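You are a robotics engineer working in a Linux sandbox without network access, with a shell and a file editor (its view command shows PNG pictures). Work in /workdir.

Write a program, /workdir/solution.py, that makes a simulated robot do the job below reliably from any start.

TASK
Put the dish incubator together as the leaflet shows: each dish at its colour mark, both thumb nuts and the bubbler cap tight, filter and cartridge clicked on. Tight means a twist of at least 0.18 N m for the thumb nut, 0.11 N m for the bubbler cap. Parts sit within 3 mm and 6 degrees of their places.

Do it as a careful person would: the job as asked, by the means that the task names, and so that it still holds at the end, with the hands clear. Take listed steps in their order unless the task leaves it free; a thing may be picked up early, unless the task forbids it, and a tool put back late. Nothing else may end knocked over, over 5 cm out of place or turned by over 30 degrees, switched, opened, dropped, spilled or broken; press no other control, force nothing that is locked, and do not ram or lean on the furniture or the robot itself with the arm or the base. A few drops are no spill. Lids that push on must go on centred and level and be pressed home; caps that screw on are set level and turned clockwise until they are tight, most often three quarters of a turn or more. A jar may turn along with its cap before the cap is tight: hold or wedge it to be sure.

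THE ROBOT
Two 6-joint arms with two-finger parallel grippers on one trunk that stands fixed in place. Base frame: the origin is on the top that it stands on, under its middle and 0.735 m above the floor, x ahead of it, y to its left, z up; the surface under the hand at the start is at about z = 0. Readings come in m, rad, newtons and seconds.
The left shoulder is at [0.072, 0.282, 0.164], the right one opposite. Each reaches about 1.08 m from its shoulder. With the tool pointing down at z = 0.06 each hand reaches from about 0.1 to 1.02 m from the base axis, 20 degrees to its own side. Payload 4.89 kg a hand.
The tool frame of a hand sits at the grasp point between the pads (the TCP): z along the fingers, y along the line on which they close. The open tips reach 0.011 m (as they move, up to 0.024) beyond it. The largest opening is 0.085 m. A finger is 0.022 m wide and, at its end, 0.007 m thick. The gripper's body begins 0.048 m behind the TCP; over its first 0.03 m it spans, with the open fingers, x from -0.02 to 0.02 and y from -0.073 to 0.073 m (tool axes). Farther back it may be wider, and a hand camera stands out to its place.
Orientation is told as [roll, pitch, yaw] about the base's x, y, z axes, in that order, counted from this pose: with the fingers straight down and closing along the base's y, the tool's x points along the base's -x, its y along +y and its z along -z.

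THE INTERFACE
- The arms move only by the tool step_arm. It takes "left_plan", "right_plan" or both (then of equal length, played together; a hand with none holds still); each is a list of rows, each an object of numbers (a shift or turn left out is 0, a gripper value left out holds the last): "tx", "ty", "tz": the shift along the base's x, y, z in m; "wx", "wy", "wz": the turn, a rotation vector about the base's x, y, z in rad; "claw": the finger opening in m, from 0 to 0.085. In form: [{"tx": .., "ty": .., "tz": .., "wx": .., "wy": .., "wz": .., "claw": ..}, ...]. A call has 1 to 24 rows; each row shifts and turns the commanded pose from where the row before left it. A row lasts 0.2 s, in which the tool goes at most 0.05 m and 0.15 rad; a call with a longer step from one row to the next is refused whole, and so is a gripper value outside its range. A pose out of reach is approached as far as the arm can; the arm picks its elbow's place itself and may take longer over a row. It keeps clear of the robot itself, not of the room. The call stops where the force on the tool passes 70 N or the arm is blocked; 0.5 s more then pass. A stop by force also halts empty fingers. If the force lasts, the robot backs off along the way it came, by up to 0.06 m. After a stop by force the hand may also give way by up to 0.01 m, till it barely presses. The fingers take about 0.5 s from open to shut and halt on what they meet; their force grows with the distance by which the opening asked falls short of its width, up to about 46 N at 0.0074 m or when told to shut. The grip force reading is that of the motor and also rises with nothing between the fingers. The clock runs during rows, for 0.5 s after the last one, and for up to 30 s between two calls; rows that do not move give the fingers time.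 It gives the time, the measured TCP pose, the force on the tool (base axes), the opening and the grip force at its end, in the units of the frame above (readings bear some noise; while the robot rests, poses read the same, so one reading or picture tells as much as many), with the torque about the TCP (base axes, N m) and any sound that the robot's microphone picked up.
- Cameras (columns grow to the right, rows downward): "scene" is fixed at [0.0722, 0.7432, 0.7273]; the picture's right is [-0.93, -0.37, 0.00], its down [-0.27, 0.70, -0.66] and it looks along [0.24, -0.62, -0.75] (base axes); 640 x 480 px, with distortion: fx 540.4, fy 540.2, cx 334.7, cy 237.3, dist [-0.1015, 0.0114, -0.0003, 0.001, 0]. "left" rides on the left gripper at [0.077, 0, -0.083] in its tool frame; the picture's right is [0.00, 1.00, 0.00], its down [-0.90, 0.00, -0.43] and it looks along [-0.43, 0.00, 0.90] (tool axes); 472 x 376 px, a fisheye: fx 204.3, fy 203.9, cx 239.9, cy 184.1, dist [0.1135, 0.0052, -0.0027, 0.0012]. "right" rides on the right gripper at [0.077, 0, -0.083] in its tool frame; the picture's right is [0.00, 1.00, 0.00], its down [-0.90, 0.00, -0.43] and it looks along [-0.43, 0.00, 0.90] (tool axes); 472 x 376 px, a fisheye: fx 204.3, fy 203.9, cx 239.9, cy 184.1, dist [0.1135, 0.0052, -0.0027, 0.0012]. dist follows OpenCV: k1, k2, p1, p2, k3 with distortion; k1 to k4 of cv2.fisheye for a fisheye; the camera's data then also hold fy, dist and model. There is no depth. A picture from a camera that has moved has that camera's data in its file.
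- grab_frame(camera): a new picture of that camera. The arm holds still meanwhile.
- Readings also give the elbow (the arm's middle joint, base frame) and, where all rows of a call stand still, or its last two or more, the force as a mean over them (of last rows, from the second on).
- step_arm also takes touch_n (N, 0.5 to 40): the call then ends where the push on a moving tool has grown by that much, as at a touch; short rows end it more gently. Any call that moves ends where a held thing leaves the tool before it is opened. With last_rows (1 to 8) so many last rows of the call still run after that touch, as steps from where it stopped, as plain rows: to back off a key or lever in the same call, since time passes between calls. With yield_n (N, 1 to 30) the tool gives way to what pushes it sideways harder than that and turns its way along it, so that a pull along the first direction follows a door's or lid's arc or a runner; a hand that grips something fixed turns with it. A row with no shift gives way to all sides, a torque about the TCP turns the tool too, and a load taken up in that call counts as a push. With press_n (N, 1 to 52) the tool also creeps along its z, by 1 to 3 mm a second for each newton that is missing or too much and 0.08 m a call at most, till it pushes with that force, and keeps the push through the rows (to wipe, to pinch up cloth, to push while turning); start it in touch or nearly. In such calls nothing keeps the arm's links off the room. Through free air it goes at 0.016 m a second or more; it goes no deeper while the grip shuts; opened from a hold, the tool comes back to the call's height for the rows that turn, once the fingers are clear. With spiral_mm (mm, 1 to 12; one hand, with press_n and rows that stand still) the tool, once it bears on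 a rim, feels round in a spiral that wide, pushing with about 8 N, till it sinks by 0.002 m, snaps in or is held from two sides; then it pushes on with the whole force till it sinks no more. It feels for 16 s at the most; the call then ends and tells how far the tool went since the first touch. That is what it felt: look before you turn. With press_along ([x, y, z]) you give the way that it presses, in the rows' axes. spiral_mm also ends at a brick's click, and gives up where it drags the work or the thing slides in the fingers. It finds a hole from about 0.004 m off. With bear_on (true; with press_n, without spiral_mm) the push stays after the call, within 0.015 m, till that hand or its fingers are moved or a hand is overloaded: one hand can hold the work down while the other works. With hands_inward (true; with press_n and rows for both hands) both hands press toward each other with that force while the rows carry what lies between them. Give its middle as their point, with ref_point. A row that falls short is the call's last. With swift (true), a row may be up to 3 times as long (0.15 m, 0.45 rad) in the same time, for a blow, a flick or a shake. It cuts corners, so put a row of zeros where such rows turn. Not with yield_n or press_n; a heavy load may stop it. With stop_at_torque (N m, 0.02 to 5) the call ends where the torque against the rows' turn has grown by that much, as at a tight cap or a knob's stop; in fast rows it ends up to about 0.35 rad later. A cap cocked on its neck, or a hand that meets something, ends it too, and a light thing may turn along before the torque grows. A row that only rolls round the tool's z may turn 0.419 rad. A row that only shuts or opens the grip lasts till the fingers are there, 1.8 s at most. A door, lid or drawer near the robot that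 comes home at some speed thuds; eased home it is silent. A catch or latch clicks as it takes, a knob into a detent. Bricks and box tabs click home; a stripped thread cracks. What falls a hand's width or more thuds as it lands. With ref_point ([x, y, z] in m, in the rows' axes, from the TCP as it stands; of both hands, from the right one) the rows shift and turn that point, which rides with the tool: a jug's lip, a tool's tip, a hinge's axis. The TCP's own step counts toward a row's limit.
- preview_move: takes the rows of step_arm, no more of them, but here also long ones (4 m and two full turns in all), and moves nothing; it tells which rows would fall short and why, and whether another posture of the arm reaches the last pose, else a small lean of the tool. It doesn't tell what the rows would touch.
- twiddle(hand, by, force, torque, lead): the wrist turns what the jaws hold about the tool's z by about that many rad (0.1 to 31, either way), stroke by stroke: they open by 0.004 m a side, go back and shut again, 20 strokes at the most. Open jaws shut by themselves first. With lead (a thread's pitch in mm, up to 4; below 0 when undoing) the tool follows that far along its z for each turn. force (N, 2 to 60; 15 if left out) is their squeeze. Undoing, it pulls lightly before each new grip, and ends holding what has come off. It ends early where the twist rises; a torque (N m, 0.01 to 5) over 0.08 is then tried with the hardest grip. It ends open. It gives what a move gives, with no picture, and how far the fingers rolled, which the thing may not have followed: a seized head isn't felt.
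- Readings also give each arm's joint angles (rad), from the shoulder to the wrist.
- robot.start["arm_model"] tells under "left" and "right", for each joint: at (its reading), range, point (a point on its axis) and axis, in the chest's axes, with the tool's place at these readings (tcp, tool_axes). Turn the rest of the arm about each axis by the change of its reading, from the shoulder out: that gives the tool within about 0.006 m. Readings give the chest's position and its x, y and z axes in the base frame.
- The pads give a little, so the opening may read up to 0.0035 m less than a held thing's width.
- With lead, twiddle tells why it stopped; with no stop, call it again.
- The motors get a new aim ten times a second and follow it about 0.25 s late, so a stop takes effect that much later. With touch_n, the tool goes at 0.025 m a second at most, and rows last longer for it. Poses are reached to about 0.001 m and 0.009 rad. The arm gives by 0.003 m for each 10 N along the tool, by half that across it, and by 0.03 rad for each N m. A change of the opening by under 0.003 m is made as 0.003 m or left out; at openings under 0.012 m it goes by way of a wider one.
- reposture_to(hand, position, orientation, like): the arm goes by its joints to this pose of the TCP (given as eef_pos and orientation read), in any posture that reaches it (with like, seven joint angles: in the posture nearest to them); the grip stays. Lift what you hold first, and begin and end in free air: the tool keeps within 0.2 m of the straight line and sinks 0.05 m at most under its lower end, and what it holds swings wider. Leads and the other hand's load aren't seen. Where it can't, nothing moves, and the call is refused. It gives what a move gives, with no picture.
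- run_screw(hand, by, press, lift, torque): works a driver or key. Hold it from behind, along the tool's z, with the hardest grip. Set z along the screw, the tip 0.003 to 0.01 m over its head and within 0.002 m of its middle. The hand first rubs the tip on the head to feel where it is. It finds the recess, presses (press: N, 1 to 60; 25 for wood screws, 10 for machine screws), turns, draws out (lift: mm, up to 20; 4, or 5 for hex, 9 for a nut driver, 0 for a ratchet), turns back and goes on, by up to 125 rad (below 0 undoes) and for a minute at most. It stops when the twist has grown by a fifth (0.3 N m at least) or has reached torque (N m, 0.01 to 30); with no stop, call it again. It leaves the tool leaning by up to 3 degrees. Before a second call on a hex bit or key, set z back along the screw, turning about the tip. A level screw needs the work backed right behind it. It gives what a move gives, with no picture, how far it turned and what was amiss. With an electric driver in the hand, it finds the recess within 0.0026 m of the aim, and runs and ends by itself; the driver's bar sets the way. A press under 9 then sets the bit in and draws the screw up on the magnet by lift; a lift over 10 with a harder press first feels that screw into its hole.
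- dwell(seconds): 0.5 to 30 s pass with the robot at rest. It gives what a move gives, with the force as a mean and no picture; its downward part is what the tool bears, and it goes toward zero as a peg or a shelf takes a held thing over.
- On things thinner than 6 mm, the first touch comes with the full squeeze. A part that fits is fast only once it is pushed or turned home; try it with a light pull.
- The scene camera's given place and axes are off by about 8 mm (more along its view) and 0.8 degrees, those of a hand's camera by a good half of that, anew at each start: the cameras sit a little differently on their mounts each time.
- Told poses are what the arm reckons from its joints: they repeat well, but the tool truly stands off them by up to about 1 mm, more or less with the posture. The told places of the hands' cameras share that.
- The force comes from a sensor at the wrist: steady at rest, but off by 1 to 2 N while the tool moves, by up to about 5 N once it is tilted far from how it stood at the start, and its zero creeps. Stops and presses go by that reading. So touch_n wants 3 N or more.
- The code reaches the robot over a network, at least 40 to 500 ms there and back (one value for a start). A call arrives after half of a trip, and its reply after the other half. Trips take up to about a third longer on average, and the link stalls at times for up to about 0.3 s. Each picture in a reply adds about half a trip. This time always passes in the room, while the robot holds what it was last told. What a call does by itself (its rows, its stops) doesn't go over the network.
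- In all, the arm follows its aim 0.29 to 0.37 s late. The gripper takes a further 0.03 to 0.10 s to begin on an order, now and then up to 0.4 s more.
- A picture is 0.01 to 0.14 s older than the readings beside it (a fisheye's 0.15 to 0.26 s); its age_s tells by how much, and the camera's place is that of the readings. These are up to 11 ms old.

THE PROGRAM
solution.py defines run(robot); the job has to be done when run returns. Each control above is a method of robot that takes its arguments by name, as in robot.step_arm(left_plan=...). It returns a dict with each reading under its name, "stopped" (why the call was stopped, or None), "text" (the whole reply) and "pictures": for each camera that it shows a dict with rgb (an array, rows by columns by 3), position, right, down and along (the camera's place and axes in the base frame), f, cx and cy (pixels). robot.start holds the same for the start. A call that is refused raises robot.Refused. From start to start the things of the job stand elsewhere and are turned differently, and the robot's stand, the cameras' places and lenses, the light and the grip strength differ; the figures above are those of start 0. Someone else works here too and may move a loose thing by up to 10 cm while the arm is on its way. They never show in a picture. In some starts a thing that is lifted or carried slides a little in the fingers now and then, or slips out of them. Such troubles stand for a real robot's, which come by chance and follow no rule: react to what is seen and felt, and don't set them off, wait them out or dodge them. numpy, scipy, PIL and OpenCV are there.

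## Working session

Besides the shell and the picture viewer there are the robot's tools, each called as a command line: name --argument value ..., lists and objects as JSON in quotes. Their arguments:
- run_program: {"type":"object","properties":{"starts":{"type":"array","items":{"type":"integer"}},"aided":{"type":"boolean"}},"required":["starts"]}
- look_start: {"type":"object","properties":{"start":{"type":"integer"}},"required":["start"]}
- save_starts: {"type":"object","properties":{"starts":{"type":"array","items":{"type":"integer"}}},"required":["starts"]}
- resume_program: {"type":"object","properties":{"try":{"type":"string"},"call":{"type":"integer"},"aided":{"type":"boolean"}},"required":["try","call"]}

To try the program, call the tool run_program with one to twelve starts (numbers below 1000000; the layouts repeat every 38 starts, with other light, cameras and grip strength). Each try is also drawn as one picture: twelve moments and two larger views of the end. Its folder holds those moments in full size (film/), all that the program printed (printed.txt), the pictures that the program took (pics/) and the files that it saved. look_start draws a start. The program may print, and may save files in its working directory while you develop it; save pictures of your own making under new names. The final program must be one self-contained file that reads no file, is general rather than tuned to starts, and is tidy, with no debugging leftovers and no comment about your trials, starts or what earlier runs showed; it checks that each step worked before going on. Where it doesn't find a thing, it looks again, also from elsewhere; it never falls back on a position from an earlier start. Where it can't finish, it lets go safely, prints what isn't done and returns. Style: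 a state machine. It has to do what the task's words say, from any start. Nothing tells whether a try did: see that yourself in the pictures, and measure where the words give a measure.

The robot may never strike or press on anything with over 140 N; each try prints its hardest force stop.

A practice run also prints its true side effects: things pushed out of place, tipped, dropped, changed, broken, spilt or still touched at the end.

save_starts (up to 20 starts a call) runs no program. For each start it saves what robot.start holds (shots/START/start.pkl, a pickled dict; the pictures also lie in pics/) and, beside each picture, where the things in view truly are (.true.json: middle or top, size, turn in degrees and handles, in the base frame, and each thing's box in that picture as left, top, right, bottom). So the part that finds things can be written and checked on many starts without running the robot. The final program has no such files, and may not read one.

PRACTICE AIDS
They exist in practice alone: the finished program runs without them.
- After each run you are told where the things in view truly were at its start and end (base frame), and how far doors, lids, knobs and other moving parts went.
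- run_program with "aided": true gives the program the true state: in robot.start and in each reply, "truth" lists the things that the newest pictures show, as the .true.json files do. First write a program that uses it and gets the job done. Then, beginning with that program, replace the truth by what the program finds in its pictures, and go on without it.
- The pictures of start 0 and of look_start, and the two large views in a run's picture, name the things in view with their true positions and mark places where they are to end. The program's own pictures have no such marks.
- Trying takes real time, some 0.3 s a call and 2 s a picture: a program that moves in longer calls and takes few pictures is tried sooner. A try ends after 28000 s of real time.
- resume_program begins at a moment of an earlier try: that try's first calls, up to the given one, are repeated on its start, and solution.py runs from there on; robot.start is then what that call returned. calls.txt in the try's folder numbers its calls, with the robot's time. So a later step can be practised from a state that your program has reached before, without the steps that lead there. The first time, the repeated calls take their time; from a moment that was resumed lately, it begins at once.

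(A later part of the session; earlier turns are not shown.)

```bash
cd /workdir; wc -l src/*; cat src/p7_job.py
```

```text
  203 src/p1_shapes.py
  181 src/p2_models.py
  276 src/p3_vision.py
  197 src/p4_arms.py
  307 src/p5_world.py
  382 src/p6_eyes.py
  487 src/p7_job.py
 2033 total


# ---------------------------------------------------------------- the job

MOST_TROUBLES = 12
MOST_SLIDE = 16 * MM
LOOK_TURNS = np.array([0, 40, -40, 80, -80, 120, -120]) * DEG
TAPS = np.vstack([radius * MM * circle(count) for radius, count in [(0, 1), (1.7, 6), (0.6, 2), (3.3, 9), (0.9, 3)]])
LOOKOUTS = list(itertools.product((60, 190, -70, -170), (0, -200, 200, -380, 380, -540, 540)))


@dataclass(eq=False)
class Step:
    """One picture of the leaflet. Sizes are in mm, on the incubator.

    The part comes to rest loose above its final height, and is then screwed down (pitch, twist),
    clicked on, or left as it is. On its way to that rest it meets what guides it at the height
    entry, and rim is the lowest height at which it can stick. The carrier is the step that it rests
    on, and covered are the steps that cannot be put right after it.
    """

    part: Part
    place: tuple
    height: float = 0
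    loose: float = 0
    entry: float = 0
    rim: float = 0
    yaw: float = 0
    carrier: "Step" = None
    covered: tuple = ()
    pitch: float = 0
    twist: float = 0
    item: Item = None
    turns: float = 0
    done: bool = False

    @property
    def guided(self):
        """Whether the part goes on a stud, a nipple or into a socket, which sets its place."""
        return self.entry > 5

    def sunk(self):
        """How far the part has been screwed down."""
        return min(self.turns * self.pitch, self.loose) * MM

    def nominal(self, world):
        return world.on_base(self.place, self.height * MM, self.yaw)

    def final(self, world):
        """Where the part belongs, given where the part under it has come to stand."""
        goal = self.nominal(world)
        if self.carrier:
            goal = self.carrier.item.pose @ inverse(self.carrier.nominal(world)) @ goal
        return goal

    def rest(self, world):
        return shifted(self.final(world), self.loose * MM * Z)


def leaflet_steps(marks):
    plates = {place[1]: Step(PLATE, place, entry=4, rim=8, yaw=90 * DEG) for place in PLATE_PLACES}
    dishes = [Step(DISHES[colour], (np.sign(x) * WELL_OFFSET, y), WELL_FLOOR, entry=4, rim=4, carrier=plates[y])
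              for colour, (x, y) in marks.items()]
    cover = Step(COVER, (0, 50), entry=18, rim=16, covered=(*plates.values(), *dishes))
    nuts = [Step(NUT, place, 38, loose=6, entry=10, rim=9, pitch=1, twist=0.3) for place in STUD_PLACES]
    bottle = Step(BOTTLE, SOCKET_PLACE, entry=18, rim=16)
    cap = Step(CAP, SOCKET_PLACE, 20, loose=9, entry=39, rim=4, carrier=bottle, pitch=3, twist=0.22)
    return [*cover.covered, cover, *nuts, bottle, cap,
            Step(FILTER, SOCKET_PLACE, 73, loose=1, entry=8, rim=8, carrier=cap),
            Step(CARTRIDGE, NIPPLE_PLACE, loose=5, entry=6, rim=6)]


class Job:
    """The state machine. Each state is a method that returns the next one."""

    def __init__(self, robot):
        self.link = Link(robot)
        self.arms = [Arm(self.link, side) for side in ("left", "right")]
        self.world = World(self.arms)
        self.eyes = Eyes(self.world)
        self.arm, self.steps, self.step, self.grasp = self.arms[0], [], None, None
        self.holding, self.last_seen, self.in_doubt = False, {}, ()
        self.troubles = collections.Counter()

    def run(self):
        state = self.survey
        while state:
            try:
                state = state()
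            except Trouble as trouble:
                print(f"{self.step.part.name if self.step else 'survey'}: {trouble}")
                self.troubles[self.step] += 1
                state = self.recover if self.troubles[self.step] < MOST_TROUBLES else self.give_up

    # ------------------------------------------------------------ moves shared by the states

    def park(self, arm):
        if length((arm.pose - arm.rest)[:3, 3]) < 10 * MM:
            return
        if self.world.base is None:
            above = shifted(arm.pose, max(0, 0.42 - arm.pose[2, 3]) * Z)
            arm.follow(line(arm.pose, above) + arm.sweep(above, arm.rest))
        else:
            arm.follow(self.way(arm, arm.rest, arm.opening))

    def way(self, arm, goal, opening, load=None):
        way = self.world.route(arm, arm.pose, goal, opening, load)
        if not way:
            raise Trouble(f"there is no free way for the {arm.side} hand")
        return way

    def travel(self, arm, way, opening=None):
        """Take this arm along a free way, with the other one out of the way."""
        self.park(self.world.other(arm))
        self.arm = arm
        if opening:
            arm.set_fingers(min(opening, arm.opening))
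        arm.follow(way)
        if opening:
            arm.set_fingers(opening)

    def hover(self, arm, stance):
        above = shifted(stance.tool, HOVER * Z)
        self.travel(arm, self.way(arm, above, min(stance.opening, arm.opening)), stance.opening)

    def go_over(self, arm, point, yaws, heights, asides=(0,)):
        """Bring the arm's camera over a point. Returns whether that could be done."""
        way = self.world.vantage(arm, point, yaws, heights, asides)
        if way:
            self.park(self.world.other(arm))
        if not way or not arm.reaches(way):
            return False
        self.travel(arm, way, WIDE_OPEN)
        return True

    def look_at(self, point, heights, side=0):
        """Look at a point from above with whichever arm can, from another side at each new try."""
        arms = sorted(self.arms, key=lambda arm: (arm is not self.arm) * 0.15 + length(arm.shoulder - point))
        for aside, arm in itertools.product((0, 0.07, 0.14), arms):
            yaws = arm.pan(rigid(point, DOWN)) + np.roll(LOOK_TURNS, -self.troubles[self.step] - side)
            if self.go_over(arm, point, yaws, heights, {aside, -aside}):
                return self.eyes.look(arm)
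        return None

    def arms_in_turn(self):
        return [self.arm, self.world.other(self.arm)]

    def can_do(self, grasp):
        """Whether there is a way to the grasp's stances, and the arm can follow it."""
        arm, world = grasp.arm, self.world
        there = [arm.pose] if self.holding else world.route(arm, arm.pose, grasp.pick.tool, grasp.pick.opening)
        onward = there and world.route(arm, there[-1], grasp.place.tool, grasp.handle.width, grasp)
        if not onward:
            return False
        self.park(world.other(arm))
        return arm.reaches(there + onward)

    def let_go(self):
        grasp = self.grasp
        grasp.item.pose = grasp.arm.pose @ grasp.hold
        grasp.item.seen_in(None)
        grasp.arm.ease_off()
        grasp.arm.set_fingers(grasp.place.opening)
        self.holding = False
        grasp.arm.rise()

    def stand_over(self, item):
        """Bring a hand, upright, over a seated item."""
        for arm in self.arms_in_turn():
            self.grasp = Grasp(arm, item, item.part.handle, item.part.handle.hold())
            self.grasp.pick = self.world.best_stance(self.grasp, item.pose)
            if self.grasp.pick:
                return self.hover(arm, self.grasp.pick)
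        raise Trouble("neither hand can stand over it")

    def take_again(self):
        """Come down round the step's seated item. Returns the tool's pose there."""
        if not np.allclose(self.arm.pose, shifted(self.grasp.pick.tool, HOVER * Z), atol=0.015):
            self.stand_over(self.step.item)
        grasp = self.grasp
        tool = grasp.item.part.likest(grasp.item.pose, grasp.pick.tool @ grasp.hold) @ inverse(grasp.hold)
        self.arm.move(shifted(tool, 0.75 * HOVER * Z))
        self.arm.lower(tool)
        return tool

    def leave(self, tool):
        """Open the fingers, and go back to where the hand stood over this pose."""
        arm = self.arm
        arm.ease_off()
        arm.set_fingers(self.grasp.pick.opening)
        arm.rise()
        arm.follow(arm.sweep(arm.pose, shifted(tool, HOVER * Z), elbow_room=0))

    def tries(self):
        """Try to get the held item in, at its place and round it. Yields how high it stands each time."""
        step, arm, tool = self.step, self.grasp.arm, self.grasp.place.tool
        for offset in TAPS:
            arm.move(shifted(tool, offset + (arm.pose - tool)[2, 3] * Z))
            if not arm.feel(shifted(tool, offset - 5 * MM * Z)):
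                raise Trouble("nothing bears it at its place")
            yield (arm.pose - tool)[2, 3]
            pushes = [{}] if offset.any() else [{}, {"spiral_mm": 5}]
            for options in pushes if step.guided else ():
                arm.press(9, 4, **options)
                yield (arm.pose - tool)[2, 3]
            arm.ease_off()
            arm.rise((step.rim + 3) * MM)

    def sits_right(self, step, view):
        """Whether the view shows the step's item in its place; if so, its pose is corrected."""
        item, before = step.item, step.item.pose
        if not view or not self.eyes.settle(item, view, on_the_flat(3 * MM, 5 * DEG)):
            return False
        shift, swing = item.part.apart(item.pose, shifted(step.rest(self.world), -step.sunk() * Z))
        right = shift < (4.5 if step.guided else 2.3) * MM and swing < (8 if step.guided else 4) * DEG
        item.pose = before if not right else midway(before, item.pose) if step.guided or step.done else item.pose
        return right

    def undo(self, step):
        """Count the step's item as loose again, and so what rests on it."""
        for each in self.steps:
            if each.item and step in (each, each.carrier):
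                each.item.seated = False
                each.item, each.done = None, False

    def forget(self, item):
        self.last_seen[item.part] = item.key
        self.world.items = [each for each in self.world.items if each is not item]

    # ------------------------------------------------------------ states

    def survey(self):
        """Find the incubator, learn the cameras' errors on it, and list the parts."""
        world, eyes = self.world, self.eyes
        for arm in self.arms:
            self.park(arm)
        views = [arm.picture(world.other(arm)) for arm in self.arms]
        world.base = world.bench = eyes.find_base(views)
        if world.base is None:
            raise Trouble("the incubator is not in sight")
        wide = []
        for arm in self.arms:
            facing = heading(world.base)
            if self.go_over(arm, world.on_base((60, -200 * arm.mirror))[:3, 3], facing + LOOK_TURNS / 2, (0.3, 0.36)):
                wide.append(arm.picture(world.other(arm)))
            near = [arm.picture(world.other(arm)) for side in np.array([-55, 20, 95]) * DEG * arm.mirror
                    if self.go_over(arm, carry(world.base, MAT.centre), facing + side + LOOK_TURNS / 3, (0.14, 0.18))]
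            if len(near) < 2 or not eyes.calibrate(near):
                raise Trouble(f"the {arm.side} camera did not get a clear look at the incubator")
        for view in views + wide:
            view.recalibrate()
        eyes.find_bench(wide + views)
        eyes.search(wide)
        self.steps = leaflet_steps(eyes.marks)
        return self.choose

    def choose(self):
        """Take up the first step that is not done."""
        step = next((step for step in self.steps if not step.done), None)
        if step is None:
            return self.finish
        if step is not self.step:
            self.step, self.in_doubt = step, step.covered
        if step.item:
            return self.check
        return self.inspect if self.world.loose(step.part) else self.seek

    def seek(self):
        """Look round for the step's part, beginning where it was last seen."""
        part, world = self.step.part, self.world
        points = [world.on_base(place)[:3, 3] for place in LOOKOUTS]
        if part in self.last_seen:
            points = sorted([self.last_seen[part], *points], key=lambda point: length(point - self.last_seen[part]))
        for point in points:
            if self.look_at(point, (0.22, 0.28, 0.34)) and world.loose(part):
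                return self.choose
        self.troubles[self.step] += 3
        raise Trouble("it was not found")

    def inspect(self):
        """Look at the part from straight above."""
        item = self.world.loose(self.step.part)[0]
        self.last_seen[item.part], earlier = item.key, item.view
        view = self.look_at(carry(item.pose, item.part.middle), (0.14, 0.17, 0.2))
        items = self.world.loose(item.part)
        if not items:
            raise Trouble("it is no longer where it was seen")
        if view and item in items:
            self.eyes.refine(item, view, earlier)
        return self.plan

    def plan(self):
        """Choose an item and a grasp: straight to its place, or else to a spot from which that works."""
        items, goal = self.world.loose(self.step.part), self.step.rest(self.world)
        self.grasp = next(filter(self.can_do, self.world.ways(items, goal, self.arms_in_turn())), None)
        if self.grasp is None:
            self.forget(items[0])
            raise Trouble("neither hand can take it")
        return self.review if self.in_doubt and not self.grasp.aside else self.approach

    def review(self):
        """Look whether the parts that this step builds on are still in their places."""
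        steps, self.in_doubt = self.in_doubt, ()
        for side in (0, 3, 4):
            view = self.look_at(np.mean([step.item.key for step in steps], axis=0), (0.17, 0.2, 0.24), side)
            steps = [step for step in steps if not self.sits_right(step, view)]
            if not steps:
                return self.choose
        for step in steps:
            self.undo(step)
        raise Trouble(f"the {steps[0].part.name} has left its place")

    def approach(self):
        """Stand over the item, look again, and aim at where it is now."""
        grasp, world = self.grasp, self.world
        arm, part, expected = grasp.arm, grasp.item.part, grasp.pick.tool @ grasp.hold
        self.last_seen[part], earlier = grasp.item.key, grasp.item.view
        self.hover(arm, grasp.pick)
        view = self.eyes.look(arm)
        item = min(world.loose(part), key=lambda item: part.apart(item.pose, expected)[0], default=None)
        if item is None or part.apart(item.pose, expected)[0] > (70 if part is BOTTLE else 20) * MM:
            raise Trouble("it is no longer where it was seen")
        if not self.eyes.refine(item, view, earlier):
            self.forget(item)
            raise Trouble("it cannot be made out from above")
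        grasp.item, (shift, swing) = item, part.apart(item.pose, expected)
        stance = world.stance(grasp, part.likest(item.pose, expected), slack=1.5 * MM)
        if shift > 15 * MM or swing > 20 * DEG or not stance:
            raise Trouble("it lies otherwise than it seemed")
        grasp.pick = stance
        return self.grip

    def grip(self):
        """Come down round the item and close the fingers on it."""
        grasp = self.grasp
        arm, item = grasp.arm, grasp.item
        arm.move(shifted(grasp.pick.tool, 0.75 * HOVER * Z))
        arm.set_fingers(grasp.pick.opening)
        try:
            arm.lower(grasp.pick.tool)
        except Trouble:
            self.world.bumps.append(grasp.pick.tool)
            raise
        arm.set_fingers(grasp.handle.shut)
        if not arm.holds(grasp.handle, 1.6 * MM):
            self.forget(item)
            raise Trouble("the fingers did not close on it")
        self.holding, self.link.sounds = True, ""
        return self.put_aside if grasp.aside else self.deliver

    def deliver(self):
        """Carry the item over its place, and look at the place from there."""
        grasp, step, world = self.grasp, self.step, self.world
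        arm, item = grasp.arm, grasp.item
        above = shifted(grasp.place.tool, (step.entry + 25) * MM * Z)
        self.travel(arm, self.way(arm, above, grasp.handle.width, grasp))
        item.pose = arm.pose @ grasp.hold
        view = self.eyes.look(arm, item)
        if step.carrier:
            under, before = step.carrier.item, step.carrier.item.pose
            self.eyes.settle(under, view, on_the_flat(1 * MM, 1 * DEG), LEAST_MERIT)
            under.pose = midway(before, under.pose)
        tool = item.part.likest(step.rest(world), grasp.place.tool @ grasp.hold) @ inverse(grasp.hold)
        grasp.place.tool, moved = tool, length((tool - grasp.place.tool)[:2, 3])
        if moved > 15 * MM:
            raise Trouble("its place has moved")
        return self.seat

    def seat(self):
        """Lower the item by feel until it rests in its place, and let go.

        It may have slid down in the fingers, so a touch well under the highest one counts as well.
        """
        grasp, step = self.grasp, self.step
        highest = step.rim * MM
        grasp.arm.move(shifted(grasp.place.tool, (step.entry + 20) * MM * Z))
        for height in self.tries():
            highest = max(highest, height)
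            if not grasp.arm.holds(grasp.handle):
                raise Trouble("it slipped out of the fingers")
            if height < min(highest - step.rim / 2 * MM, MOST_SLIDE):
                break
        else:
            raise Trouble("it does not go in")
        self.let_go()
        step.item, step.turns, grasp.item.seated = grasp.item, 0, True
        rest = step.rest(self.world)
        step.item.pose = shifted(rest, (step.item.pose - rest)[:3, 3] * (0.5, 0.5, 0))
        return self.check

    def put_aside(self):
        """Set the item down on the spot that its grasp names."""
        grasp = self.grasp
        arm, above = grasp.arm, shifted(grasp.place.tool, grasp.margin * Z)
        self.travel(arm, self.way(arm, above, grasp.handle.width, grasp))
        arm.feel(shifted(grasp.place.tool, -6 * MM * Z))
        self.let_go()
        return self.choose

    def check(self):
        """Look from above whether the item has come to rest in its place."""
        step, item = self.step, self.step.item
        if step.loose or length(yaw_and_lean(self.arm.pose)[1]) > 20 * DEG:
            self.stand_over(item)
        views = (self.look_at(item.key, (0.2, 0.24), side) if side else self.eyes.look(self.arm) for side in (0, 3, 4))
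        if not any(self.sits_right(step, view) for view in views):
            self.undo(step)
            raise Trouble("it does not sit right")
        step.done = not step.loose
        return self.choose if step.done else self.screw if step.pitch else self.click

    def screw(self):
        """Turn a nut or the cap clockwise until it takes the twist."""
        step, tool = self.step, self.take_again()
        arm, due, tight = self.arm, step.loose / step.pitch, False
        while not tight and step.turns < due + 3:
            arm.shift_to((step.item.pose @ inverse(self.grasp.hold))[:3, 3])
            reply = self.link.call("twiddle", hand=arm.side, by=3 * np.pi, torque=step.twist, lead=step.pitch)
            before, tight = step.sunk(), "torque asked" in str(reply["stopped"])
            step.turns += max(reply["fingers rolled"] / (2 * np.pi), 0.2)
            step.item.pose = shifted(step.item.pose, (before - step.sunk()) * Z)
        self.leave(tool)
        if not tight:
            self.undo(step)
            raise Trouble("it did not get tight")
        step.done = True
        return self.choose

    def click(self):
        """Push the filter or the cartridge down, harder and harder, until it is heard to snap on."""
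        step, tool = self.step, self.take_again()
        self.arm.set_fingers(step.part.handle.shut)
        for force in (20, 32, 43, 52):
            self.arm.press(force, 10)
            if "snap" in self.link.sounds:
                break
        self.leave(tool)
        if "snap" not in self.link.sounds:
            self.undo(step)
            raise Trouble("it did not click")
        step.item.pose = shifted(step.item.pose, -step.loose * MM * Z)
        step.done = True
        return self.choose

    def recover(self):
        """Get the hand empty and clear, so that the step can begin again."""
        arm, grasp = self.arm, self.grasp
        if not self.steps:
            return self.survey
        carrier = self.step.carrier
        self.in_doubt = self.step.covered or ([carrier] if carrier and self.holding and not carrier.loose else ())
        if self.holding and not arm.holds(grasp.handle):
            self.holding = False
            grasp.item.pose = arm.pose @ grasp.hold
            self.forget(grasp.item)
        if self.holding:
            grasp.item.pose = grasp.pick.tool @ grasp.hold
            if not any(map(self.can_do, self.world.asides(grasp.item, [grasp], None))):
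                grasp.place = grasp.pick
            return self.put_aside
        if arm.opening < self.step.part.handle.width + 4 * MM:
            arm.set_fingers(self.step.part.handle.width + 10 * MM)
        if not self.world.is_free(arm, arm.pose, arm.opening):
            arm.rise()
        if arm.links(arm.pose)[2] < 0:
            self.park(arm)
        return self.choose

    def give_up(self):
        """Set down what the hand still holds, right where it is."""
        with contextlib.suppress(Trouble):
            if self.holding:
                self.arm.feel(shifted(self.arm.pose, -self.arm.pose[2, 3] * Z), step=3 * MM)
                self.let_go()
        return self.finish

    def finish(self):
        """Take the hands clear and tell what is left undone."""
        for arm in self.arms_in_turn():
            with contextlib.suppress(Trouble):
                self.park(arm)
        undone = [step.part.name for step in self.steps if not step.done] if self.steps else ["everything"]
        print("Not done: " + ", ".join(undone) if undone else "All done.")


def run(robot):
    Job(robot).run()
```

```bash
cd /workdir; cat src/p5_world.py src/p6_eyes.py
```

```text
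# ---------------------------------------------------------------- the bench, ways over it and grasps

CRUISE, MARGIN = 0.09, 0.02
LEAST_GAP, ROOMY = 1 * MM, 2.2 * MM
LEANS = np.array([0, 15, 30, 45, 60, 75, 90]) * DEG


def distance_to(view, part, pose):
    return length(view.eye - carry(pose, part.shown[0].centre))


class Item:
    """A part of the kit where it was last seen, and the view that showed it there."""

    def __init__(self, part, pose, view=None):
        self.part, self.pose, self.seated = part, pose, False
        self.seen_in(view)

    def seen_in(self, view):
        self.view, self.distance = view, distance_to(view, self.part, self.pose) if view else np.inf

    @property
    def key(self):
        """The middle of the solid that it is known by."""
        return carry(self.pose, self.part.shown[0].centre)

    @property
    def tipped(self):
        """How far it has fallen over; 0 while it more or less stands."""
        return tilt(self.pose) if self.part.can_lie and tilt(self.pose) > 30 * DEG else 0

    @property
    def perched(self):
        """Whether it is a flat part that leans on something, so that its tilt is unsure."""
        return not self.part.can_lie and tilt(self.pose) > 2 * DEG and self.pose[2, 3] > BOARD_TOP + 2 * MM


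@dataclass
class Stance:
    """Where the hand stands to take or leave an item, and how much room it has there."""

    cost: float
    gap: float
    opening: float
    tool: np.ndarray


@dataclass
class Grasp:
    """How an arm takes an item and sets it down. hold is the item's pose in the tool's frame."""

    arm: Arm
    item: Item
    handle: Handle
    hold: np.ndarray
    pick: Stance = None
    place: Stance = None
    aside: bool = False

    @property
    def margin(self):
        """The room to leave round the load. What is only put aside may hang askew."""
        return MARGIN + 0.25 * self.item.part.bound * self.aside


class World:
    """All that the arms have to keep clear of."""

    def __init__(self, arms):
        self.arms, self.items = arms, []
        self.bumps = []  # tool poses at which a hand met something
        self.base = self.bench = None
        self.leaflet_shift = 0.0

    def other(self, arm):
        return self.arms[1 - self.arms.index(arm)]

    def on_base(self, place, height=0.0, yaw=0.0):
        """A pose on the incubator, from a place in mm."""
        return self.base @ rigid((place[0] * MM, place[1] * MM, height), turn(yaw * Z))

    def missing(self):
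        """The parts of the kit whose places are not known."""
        parts = list(KIT)
        for item in self.items:
            parts.remove(item.part)
        return parts

    def loose(self, part):
        """The items of this part that are still to be set, the level and well seen ones first."""
        items = [item for item in self.items if item.part is part and not item.seated]
        return sorted(items, key=lambda item: (tilt(item.pose) > 3 * DEG, item.distance))

    def tops(self):
        """The level faces that something may rest on, the highest first: height, solid and pose."""
        faces = [(item.part.solids[-1], item.pose) for item in self.items if item.seated and item.part.sides == 2]
        faces += [(HOUSING, self.base), (BOARD, self.bench), (TABLE, self.bench)]
        tops = [(carry(pose, solid.centre)[2] + solid.half[2], solid, pose) for solid, pose in faces]
        return sorted(tops, key=lambda top: -top[0])

    def floor(self, point):
        """The height of the face under this point."""
        return next((height for height, solid, pose in self.tops()
                     if solid.distance(carry(inverse(pose), (*point[:2], height - MM))) <= 6 * MM), 0)

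    def obstacles(self, without=None):
        fixed = [(BASE, self.base), *((thing, self.bench) for thing in (BENCH, *FIXTURES))]
        return fixed + [(item.part, item.pose) for item in self.items if item is not without]

    @property
    def leaflet(self):
        return self.bench @ shifted(LEAFLET_POSE, self.leaflet_shift * Y)

    def surroundings(self):
        return [(LEAFLET, self.leaflet), (WALLS, self.bench), (MAST, np.eye(4))]

    @staticmethod
    def gaps(points, obstacles, radius=0.0, far=0.06):
        """For each obstacle, its distance from the nearest point, up to far."""
        found = np.full(len(obstacles), far)
        radius = np.broadcast_to(radius, len(points))
        for index, (thing, pose) in enumerate(obstacles):
            offset = points - carry(pose, thing.middle)
            near = np.einsum("ij,ij->i", offset, offset) < (thing.bound + radius + far) ** 2
            if near.any():
                found[index] = min(far, (thing.distance(carry(inverse(pose), points[near])) - radius[near]).min())
        return found

    def arm_room(self, arm, tool, points=None):
        """Room, less a margin, from the arm's limits, from itself, the resting arm and the surroundings."""
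        inner, outer, room = arm.links(tool)
        if room < 0:
            return room
        points = carry(tool, hand_points(0.0)) if points is None else points
        hand = np.pad(points[::5], ((0, 0), (0, 1)))
        other = self.other(arm)
        other_hand = beads(other.rest[:3, 3], carry(other.rest, (0.03, 0, -0.1)), 0.08, 2)
        moving = np.vstack([hand, outer])
        return min(room, gap_between(hand, inner) - 0.03,
                   gap_between(moving, np.vstack([*other.links(other.rest)[:2], other_hand])) - 0.012,
                   self.gaps(moving[:, :3], self.surroundings(), moving[:, 3]).min() - 0.012,
                   self.gaps(outer[:, :3], self.obstacles(), outer[:, 3]).min() - 0.015)

    def is_free(self, arm, tool, opening, load=None):
        """Whether the hand, and what it carries, is well clear of everything at this pose."""
        points, margin = carry(tool, hand_points(round(opening, 3))), MARGIN
        if load:
            points, margin = np.vstack([points, carry(tool @ load.hold, load.item.part.skin)]), load.margin
        clear = points[:, 2].min() > CRUISE and self.gaps(points, self.obstacles(load and load.item)).min() > margin
        return clear and self.arm_room(arm, tool, points) >= 0

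    def way_out(self, arm, pose, ahead):
        """The roomiest way forward to this x: from between the arm's foot and the mast, or off a wall."""
        way = [pose]
        while way[-1][0, 3] < ahead:
            options = [shifted(way[-1], np.array([20, aside, 0]) * MM) for aside in (0, -6, 6, -15, 15)]
            way.append(max(options, key=lambda tool: self.arm_room(arm, tool)))
        return way

    def route(self, arm, start, goal, opening, load=None):
        """The lowest free way that goes straight up, across and straight down; None without one."""
        def free(way):
            return all(self.is_free(arm, tool, opening, load) for tool in way)

        ceilings = sorted({0.3, max(0.3, start[2, 3], goal[2, 3])})
        for ahead, ceiling, height in itertools.product((-1, 0.24, 0.36), ceilings, np.arange(0.11, 0.42, 0.02)):
            above = [rigid((*pose[:2, 3], np.clip(pose[2, 3], height, max(height, ceiling))), pose[:3, :3])
                     for pose in (start, goal)]
            up, down = line(start, above[0]), line(above[1], goal)
            if free(above) and all(self.arm_room(arm, tool) > -5 * MM for tool in up + down):
                out, back = (self.way_out(arm, pose, ahead) for pose in above)
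                across = out[1:] + arm.sweep(out[-1], back[-1]) + back[-2::-1]
                if free(across):
                    return up + across + down
        return None

    def vantage(self, arm, point, yaws, heights, asides=(0,)):
        """A way to a pose at which the arm's camera is over this point, or this far aside; None without one."""
        for height, yaw, aside in itertools.product(heights, yaws, asides):
            axes = attitude(yaw)
            tool = rigid((*(point - axes @ (0.75 * LENS + aside * Y))[:2], height), axes)
            inner = arm.links(tool)[0]
            in_sight = gap_between(beads(carry(tool, LENS), point, 0.02, 8), inner) > 0
            way = in_sight and self.is_free(arm, tool, WIDE_OPEN) and self.route(arm, arm.pose, tool, WIDE_OPEN)
            if way:
                return way
        return None

    def stance(self, grasp, gripping, slack=0.0):
        """How the hand stands round its item at this pose, with the best opening; None without room."""
        arm, width, tool = grasp.arm, grasp.handle.width, gripping @ inverse(grasp.hold)
        shut, others = carry(tool, hand_points(width)), self.obstacles(grasp.item)
        if arm.links(tool)[2] < -3 * slack or self.gaps(shut, others, far=0.01).min() < LEAST_GAP - slack:
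            return None
        room = min(self.arm_room(arm, shifted(tool, rise * Z), shut + rise * Z) for rise in (0, HOVER, 2 * HOVER))
        if room < -3 * slack:
            return None
        roll = abs(wrap(yaw_and_lean(tool)[0] - arm.pan(tool)))
        bumps = sum(np.allclose(tool, bump, atol=(0.2, 0.2, 0.2, 5 * MM)) for bump in self.bumps)
        awkward, options = 0.3 * np.exp(-room / 0.01) + 0.03 * roll + abs(tool[2, 1]) + 2 * bumps, []
        for play in (10 * MM, 6.5 * MM, 4 * MM, 2.5 * MM):
            opening = round(min(width + 2 * play, WIDE_OPEN), 3)
            points = carry(tool, hand_points(opening))
            points = points[points[:, 2] < 0.17]
            column = np.vstack([points + rise * Z for rise in (0, 0.012, 0.025, 0.045)])
            gaps = self.gaps(column, [*others, (grasp.item.part, gripping)], far=0.02)
            if gaps.min() > LEAST_GAP - slack:
                cost = np.exp(-gaps / (4 * MM)).sum() + awkward
                options.append(Stance(cost, LEAST_GAP if bumps else gaps.min(), opening, tool))
            if gaps[:-1].min() > 2 * MM + play:
                break
        return min(options, key=lambda option: option.cost, default=None)

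    def best_stance(self, grasp, pose, most_lean=78 * DEG):
        """Of the turns about the item's axis that look alike, the one at which the hand stands best."""
        count, options = grasp.item.part.sides or 18, []
        if count > 4 and tilt(pose) > 10 * DEG:
            pose = rigid(pose[:3, 3], level_across(pose[:3, 2]))
        for angle in np.arange(count) * 2 * np.pi / count:
            gripping = pose @ rigid(rotation=turn(angle * Z))
            tool = gripping @ inverse(grasp.hold)
            if abs(tool[2, 1]) < 0.3 and angle_between(tool[:3, 2], -Z) < most_lean:
                options.append(self.stance(grasp, gripping))
        return min(filter(None, options), key=lambda option: option.cost, default=None)

    def picks(self, item, handle, arms, size, slide):
        """The grasps by which the item can be lifted, with the hand leaning off its axis by this much."""
        for arm, lean in itertools.product(arms, {size, -size}):
            grasp = Grasp(arm, item, handle, handle.hold(lean, item.tipped, slide))
            grasp.pick = self.best_stance(grasp, item.pose, (53 if item.tipped else 62) * DEG)
            if grasp.pick:
                yield grasp

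    def grasps(self, item, goal, arms):
        """Ways to take the item and set it upright at goal: the roomy and upright ones first."""
        def cost(grasp):
            return grasp.pick.cost + grasp.place.cost + 0.3 * arms.index(grasp.arm)

        tipped, tight = item.tipped, []
        slides = (0, 5 * MM, 9 * MM, -5 * MM) if tipped else (0, 2 * MM)
        for slide, size in itertools.product(slides, sorted(LEANS, key=lambda size: max(size, abs(tipped - size)))):
            found = []
            for grasp in self.picks(item, item.part.handle, arms, size, slide):
                grasp.place = self.best_stance(grasp, goal)
                if grasp.place:
                    (found if min(grasp.pick.gap, grasp.place.gap) > ROOMY else tight).append(grasp)
            yield from sorted(found, key=cost)
        yield from sorted(tight, key=cost)

    def detours(self, item, goal, arms):
        """Ways to move the item to a free spot; with a goal, to one from which it can be taken there."""
        handles = [item.part.handle, *(item.part.spares if item.tipped else ())]
        picks = [grasp for handle in handles for size, slide in handle.variants(item.tipped)
                 for grasp in self.picks(item, handle, arms, size, slide)]
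        picks.sort(key=lambda grasp: (grasp.pick.gap < ROOMY, grasp.pick.cost + 2 * grasp.pick.tool[2, 2]))
        return self.asides(item, picks[:8], goal) if picks else ()

    def asides(self, item, picks, goal):
        """These grasps, each time with a free spot as the place."""
        lies, near = item.pose, item.key if goal is None else (item.key + goal[:3, 3]) / 2
        for spot in itertools.islice(self.spots(item, near), 120):
            for grasp in picks:
                grasp.place, grasp.aside = self.best_stance(grasp, spot, 62 * DEG), True
                if grasp.place:
                    item.pose = spot
                    onward = goal is None or any(each.pick.gap > ROOMY for each in self.grasps(item, goal, self.arms))
                    item.pose = lies
                    if onward:
                        yield grasp
                    break

    def clearings(self, item, goal, arms):
        """Ways to move a loose neighbour that keeps the hands off the item."""
        items = self.items
        for other in items:
            if other is not item and not other.seated and length(other.key - item.key) < 0.16:
                self.items = [each for each in items if each is not other]
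                helps = any(self.grasps(item, goal, arms))
                self.items = items
                if helps:
                    yield from self.detours(other, None, arms)

    def ways(self, items, goal, arms):
        """All grasps that get one of these items nearer to goal, the direct ones first."""
        for plan, item in itertools.product((self.grasps, self.detours, self.clearings), items):
            if not (item.perched and plan == self.grasps):
                yield from plan(item, goal, arms)

    def spots(self, item, near):
        """Poses in which the item could rest, clear of all else, on the board or the table."""
        part, others = item.part, self.obstacles(item)[:1] + self.obstacles(item)[2:] + self.surroundings()
        yaws = () if part is CAP else (0, 90) if part.sides == 2 else (0,)
        rotations = [self.base[:3, :3] @ turn(yaw * DEG * Z) for yaw in yaws]
        if part is CAP or item.tipped:
            tip = 60 if part is NUT else 90  # from there a nut rights itself
            rotations += [turn(yaw * DEG * Z) @ turn(tip * DEG * X) for yaw in range(0, 360, 45)]
        grid = itertools.product(np.arange(-200, 201, 40) * MM, np.arange(-480, 481, 40) * MM, [0])
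        for point in sorted(carry(self.bench, list(grid)), key=lambda point: length(point - near)):
            for rotation in rotations:
< truncated lines 302-452 >
...r = max(itertools.permutations(range(4)), key=lambda order: votes[range(4), order].sum())
        self.marks = {COLOURS[index]: place for index, place in zip(order, MARK_PLACES)}
        return (votes[range(4), order] > 0.6 * votes.sum(1) + 2).all()

    def calibrate(self, views):
        """Fit one camera's error, with the incubator's pose, to views from several sides."""
        world, camera, found = self.world, views[0].camera, self.find_base(views, self.world.base)
        if found is not None:
            world.base = world.bench = found
        for sigma, reaches in [(8 * MM, (12, 9, 6, 4, 3)), (3 * MM, (2.5, 2, 1.5))]:
            world.base, quality = fit(self.face(), world.base, views, on_the_flat(sigma, 2 * DEG) + CAMERA_SIGMA,
                                      reaches, self.screens())
            if not self.marks and not self.read_marks(views):
                self.marks = {}
        return quality > 0.45 and bool(self.marks) and length(camera.error[:3]) < 25 * MM

    def find_bench(self, views):
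        """Place the board, which the incubator stands on at first, and the leaflet behind it."""
        world = self.world
        world.bench = world.base
        pose, quality = fit([BOARD, HOLDER], world.base, views, on_the_flat(10 * MM, 2 * DEG),
                            screens=[(HOUSING, world.base)])
        if quality > 0.3:
            world.bench = pose
        across, ink, count = np.arange(-350, 351, 5) * MM, 0, 1e-6
        sheet = carry(world.bench @ LEAFLET_POSE, list(itertools.product([0], across, np.arange(20, 200, 4) * MM)))
        for view in views:
            seen = view.sees(sheet).reshape(len(across), -1)
            shade = view.colours(view.project(sheet).reshape(len(across), -1, 2)).min(-1)
            busy = (np.abs(np.diff(shade, 2, axis=1)) > 0.04) & seen[:, 2:] & seen[:, :-2]
            ink, count = ink + busy.sum(1), count + seen.sum(1)
        printed = np.where(count > 10, np.minimum(ink / count, 0.2) - 0.1, 0)
        shifts = np.arange(-120, 121, 5) * MM
        world.leaflet_shift = max(shifts, key=lambda shift: printed[np.abs(across - shift) < 195 * MM].sum())

    def sightings(self, part, low, high):
        """Spots of two plans that may show one of the part's solids, and how it would be tipped."""
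        tips = (0, 90 * DEG) if part.can_lie else (0,)
        if part is BOTTLE:
            neck, glass, water = part.shown
            mouth = neck.moved(neck.centre + neck.half * Z)
            yield from ((mouth, pixel, tips[:1]) for pixel in high.rings(10 * MM))
            for solid, mask in zip((water, glass), low.unlike_the_ground(self.world.bench)):
                yield from ((solid, pixel, tips) for pixel in low.blobs(mask, 9 * MM, 35 * MM))
        if part is DISHES["yellow"]:
            yield from ((part.solids[1], pixel, tips) for pixel in low.windows("yellow", 11 * MM))
        for solid in part.shown[:2 if part is CARTRIDGE else 1]:
            least = solid.half.min() if part.can_lie else solid.half[0]
            if solid.paint in VIVID_PAINTS:
                pixels = low.blobs(low.painted(solid.paint), 0.6 * least, 1.3 * solid.half[0] + 10 * MM)
                yield from ((solid, pixel, tips) for pixel in pixels)

    def explained(self, view, paint, pixel):
        """Whether a spot of this paint belongs to the robot, the leaflet or something known."""
        world = self.world
        low, high = (view.at_height(pixel[None], height) for height in (0.01, 0.085))
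        if length(low[0] - view.eye) > SIGHT or view.shows_robot_at(low[0]):
            return True
        alike = (paint, "mat") if paint in VIVID_PAINTS else (*CLEAR_PAINTS, "white")
        things = [(item.part.solids, item.pose) for item in world.items]
        things += [([*self.face(), RING], world.base), ([HOLDER], world.bench)]
        screens = [(solid, pose) for solids, pose in things for solid in solids if solid.paint in alike]
        screens += [(SOCKET, world.base)] if paint == "black" else []
        tall = [(solid, pose) for thing, pose in world.surroundings() for solid in thing.solids]
        return not (view.sees(low, screens) & view.sees(high, tall))[0]

    def guesses(self, view, part, solid, pixel, tips):
        """Poses at which the part, resting on something, shows this solid at this pixel."""
        tops = self.world.tops()
        for rotation in attitudes(part, tips):
            rise = (rotation @ solid.centre)[2] - (part.skin @ rotation[2]).min()
            for height, face, pose in tops:
                point = view.at_height(pixel, height + rise)
                if face.distance(carry(inverse(pose), point - (rise + MM) * Z)) <= 6 * MM:
                    yield rigid(point - rotation @ solid.centre, rotation)
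                    if face is BOARD:
                        break

    def laid_level(self, part, pose):
        """The nearest pose in which the part stands or lies level on what is under it."""
        axis, key = pose[:3, 2], part.shown[0].centre
        if part.can_lie and tilt(pose) > 45 * DEG:
            rotation = level_across(unit(axis * (1, 1, 0)))
        else:
            rotation = turn(shortest_turn(axis, Z)) @ pose[:3, :3]
        level = rigid(carry(pose, key) - rotation @ key, rotation)
        floor = self.world.floor(carry(pose, key)) + (TUBE_PLAY if part is CAP and tilt(level) < 45 * DEG else 0)
        return shifted(level, (floor - carry(level, part.skin)[:, 2].min()) * Z)

    def over_board(self, points, margin):
        offsets = carry(inverse(self.world.bench), points) - BOARD.centre
        return (np.abs(offsets) < BOARD.half + margin)[:, :2].all(1)

    def propped(self, part, pose):
        """The pose in which a flat-bottomed part rests here, perhaps with one end on the board."""
        foot, level = part.solids[-1], turn(shortest_turn(pose[:3, 2], Z)) @ pose[:3, :3]
        rim = foot.sharp_edges()[:, :3] * (1, 1, 0) @ level.T
        floors = BOARD_TOP * self.over_board(rim + pose[:3, 3], 3 * MM)
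        slope_x, slope_y, height = linprog(Z, -(rim + Z), -floors, bounds=(None, None)).x
        return rigid((*pose[:2, 3], height), turn((slope_y, -slope_x, 0)) @ level)

    def in_the_holder(self, part, pose):
        """Whether the part would lie where the holder is."""
        depth = -HOLDER.distance(carry(inverse(self.world.bench) @ pose, part.skin)).min()
        return depth > 7 * MM and (part is not CAP or tilt(pose) > 20 * DEG)

    @staticmethod
    def judge(part, pose, views, screens, sigma, reaches=(4, 3, 2, 1.5)):
        """Fit the part. Returns its pose and a merit that counts both its edges and its paints."""
        pose, quality = fit(part.shown, pose, views, sigma, reaches, screens)
        seen, painted = appearance(part, pose, views[-1], screens)
        return pose, quality / (0.75 if part is BOTTLE else 1) * ramp(painted, 0.2, 0.7) * ramp(seen, 0.3, 0.6)

    def measure(self, part, pose, views, screens):
        """Fit the part at rest on the level or on the board's edge, or tipped where near views clearly say so."""
        options, level = [], self.laid_level(part, pose)
        if distance_to(views[-1], part, pose) < NEAR:
            swing, doubt = (25 * DEG, 0.1 / len(views)) if part.can_lie else (8 * DEG, 0.25)
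            pose, merit = self.judge(part, pose, views, screens, loosely(5 * MM, 3 * MM * len(views), swing))
            level = self.laid_level(part, pose)
            shift, swing = part.apart(pose, level)
            if shift > 4 * MM or swing > max(3 * DEG, 3 * MM / part.bound):
                sunk = max(0, -self.world.gaps(carry(pose, part.skin), self.world.obstacles()[:2]).min())
                sight = views[-1].eye - pose[:3, 3]
                options.append((shifted(pose, sunk * sight / sight[2]), merit - doubt))
        level, merit = self.judge(part, level, views, screens, on_the_flat(5 * MM, 15 * DEG))
        sunk = self.over_board(carry(level, part.skin), -4 * MM).any() and level[2, 3] < BOARD_TOP / 2
        options.append((level, merit - 0.15 * sunk))
        if not part.can_lie and tilt(self.propped(part, level)) > 1 * DEG:
            for _ in range(2):
                level, merit = self.judge(part, self.propped(part, level), views, screens, on_the_flat(5 * MM, 5 * DEG))
            options.append((level, merit))
        return max(options, key=lambda option: option[1])

    def identify(self, part, guesses, views, screens):
        """The best of these guesses, fitted, and its merit. Standing is likelier than lying."""
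        screens = [screen for screen in screens if any(view.may_matter(screen, part, guesses[0]) for view in views)]
        reaches, count = ((8, 4), 6) if part is BOTTLE else ((4,), 3)
        rough = [self.judge(part, guess, views, screens, on_the_flat(5 * MM, 8 * DEG), reaches)
                 for guess in guesses if not self.in_the_holder(part, guess)]
        rough = sorted((pair for pair in rough if pair[1] > LEAST_MERIT / 4), key=lambda pair: -pair[1])
        standing, lying = ([pose for pose, _ in rough if (tilt(pose) > 20 * DEG) == flag] for flag in (False, True))
        fine = [self.measure(part, pose, views, screens) for pose in standing[:3] + lying[:count]]
        return max(fine, key=lambda pair: pair[1] - 0.06 * tilt(pair[0]), default=(guesses[0], 0.0))

    def search(self, views, leads=()):
        """Add to the world those missing parts that the views show. leads are items just given up."""
        world, found = self.world, []
        for view in views if world.missing() else ():
            plans = [Plan(view, height, 1.5 * MM, min(0.42, 1.5 * view.eye[2])) for height in (0.025, 0.075)]
            trials = [(item.part, item.part.heart, view.project(item.key), [item.pose]) for item in leads]
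            trials += [(part, solid.paint, pixel, list(self.guesses(view, part, solid, pixel, tips)))
                       for part in dict.fromkeys(world.missing())
                       for solid, pixel, tips in self.sightings(part, *plans)
                       if not self.explained(view, solid.paint, pixel)]
            found += [(*self.identify(part, guesses, [view], self.screens()), part, view, paint, pixel)
                      for part, paint, pixel, guesses in trials]
        for pose, merit, part, view, paint, pixel in sorted(found, key=lambda each: -each[1]):
            if merit > LEAST_MERIT and part in world.missing() and not self.explained(view, paint, pixel):
                world.items.append(Item(part, pose, view))
        return found

    def follow_base(self, view):
        """Fit the incubator anew where the view shows it well; what is on it moves along."""
        world, (solids, least_quality) = self.world, self.landmarks()
        dishes = [dish.shown[0] for dish in DISHES.values() if MAT not in solids]
        screens = [screen for screen in self.screens() if screen[0] not in (HOUSING, MAT, *dishes)]
        outline = carry(world.base, np.vstack([solid.sharp_edges()[:, :3] + solid.centre for solid in solids]))
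        if length(view.eye - world.base[:3, 3]) > NEAR or view.sees(outline, screens).mean() < 0.4:
            return
        pose, quality = fit(solids, world.base, [view], on_the_flat(2 * MM, 0.5 * DEG), (4, 3, 2, 1.5), screens)
        if quality < least_quality:
            pose = self.find_base([view], world.base)
        if pose is not None:
            for item in world.items:
                if item.seated:
                    item.pose = pose @ inverse(world.base) @ item.pose
            world.base = pose

    def follow_holder(self, view):
        """Correct the board's place by the holder on it, where the view shows that well."""
        world, screens = self.world, [screen for screen in self.screens() if screen[0] is not HOLDER]
        outline = carry(world.bench, HOLDER.sharp_edges()[:, :3] + HOLDER.centre)
        if length(view.eye - outline.mean(0)) < 0.24 and view.sees(outline, screens).mean() > 0.7:
            pose, quality = fit([HOLDER], world.bench, [view], on_the_flat(3 * MM, 1e-5), screens=screens)
            if quality > 0.5:
                world.bench = pose

    def observe(self, view, held=None):
        """Check the loose items that this view shows from near, and look for those that are missing."""
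        world, doubted = self.world, {}
        self.follow_base(view)
        self.follow_holder(view)
        for item in world.items:
            part, screens = item.part, self.screens(item)
            if item.seated or item is held or distance_to(view, part, item.pose) > NEAR:
                continue
            screens = [screen for screen in screens if view.may_matter(screen, part, item.pose)]
            seen, painted = appearance(part, item.pose, view, screens)
            pose, merit = self.judge(part, item.pose, [view], screens, on_the_flat(5 * MM, 10 * DEG))
            unsure = merit < LEAST_MERIT or item.distance > NEAR or length((pose - item.pose)[:3, 3]) > 3 * MM
            if (seen > 0.85 and unsure) or (seen > 0.6 and merit < LEAST_MERIT / 3):
                doubted[item] = painted > 0.4 and merit > LEAST_MERIT / 2
        world.items = [item for item in world.items if item not in doubted]
        self.search([view], doubted)
        for item, likely in doubted.items():
            pixel = view.project(item.key)
            if likely and item.part in world.missing() and not self.explained(view, item.part.heart, pixel):
                world.items.append(item)

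    def refine(self, item, view, earlier):
        """Fit an item to this view, together with an earlier near one if they agree. Returns whether it is made out."""
        part = item.part
        tips = np.array([0, 45, 90] if part.can_lie else [0]) * DEG
        pivots = [solid.centre for solid in (part.shown[::2] if part is BOTTLE else part.shown[:1])]
        guesses = [rigid(carry(item.pose, pivot) - rotation @ pivot, rotation)
                   for pivot, rotation in itertools.product(pivots, attitudes(part, tips))]
        near = earlier and distance_to(earlier, part, item.pose) < NEAR
        for views in ([earlier, view], [view]) if near else ([view],):
            pose, merit = self.identify(part, [item.pose, *guesses], views, self.screens(item))
            if merit > LEAST_MERIT:
                item.pose = pose
                item.seen_in(view)
                return True
        return False

    def look(self, arm, held=None):
        """Take a picture and bring the world up to date with it."""
        view = arm.picture(self.world.other(arm))
        self.observe(view, held)
        return view

    def settle(self, item, view, sigma, least_merit=LEAST_MERIT / 2):
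        """Fit a seated item anew, where the view shows it. Returns whether it does."""
        pose, merit = self.judge(item.part, item.pose, [view], self.screens(item), sigma)
        if merit > least_merit:
            item.pose = pose
        return merit > least_merit
```

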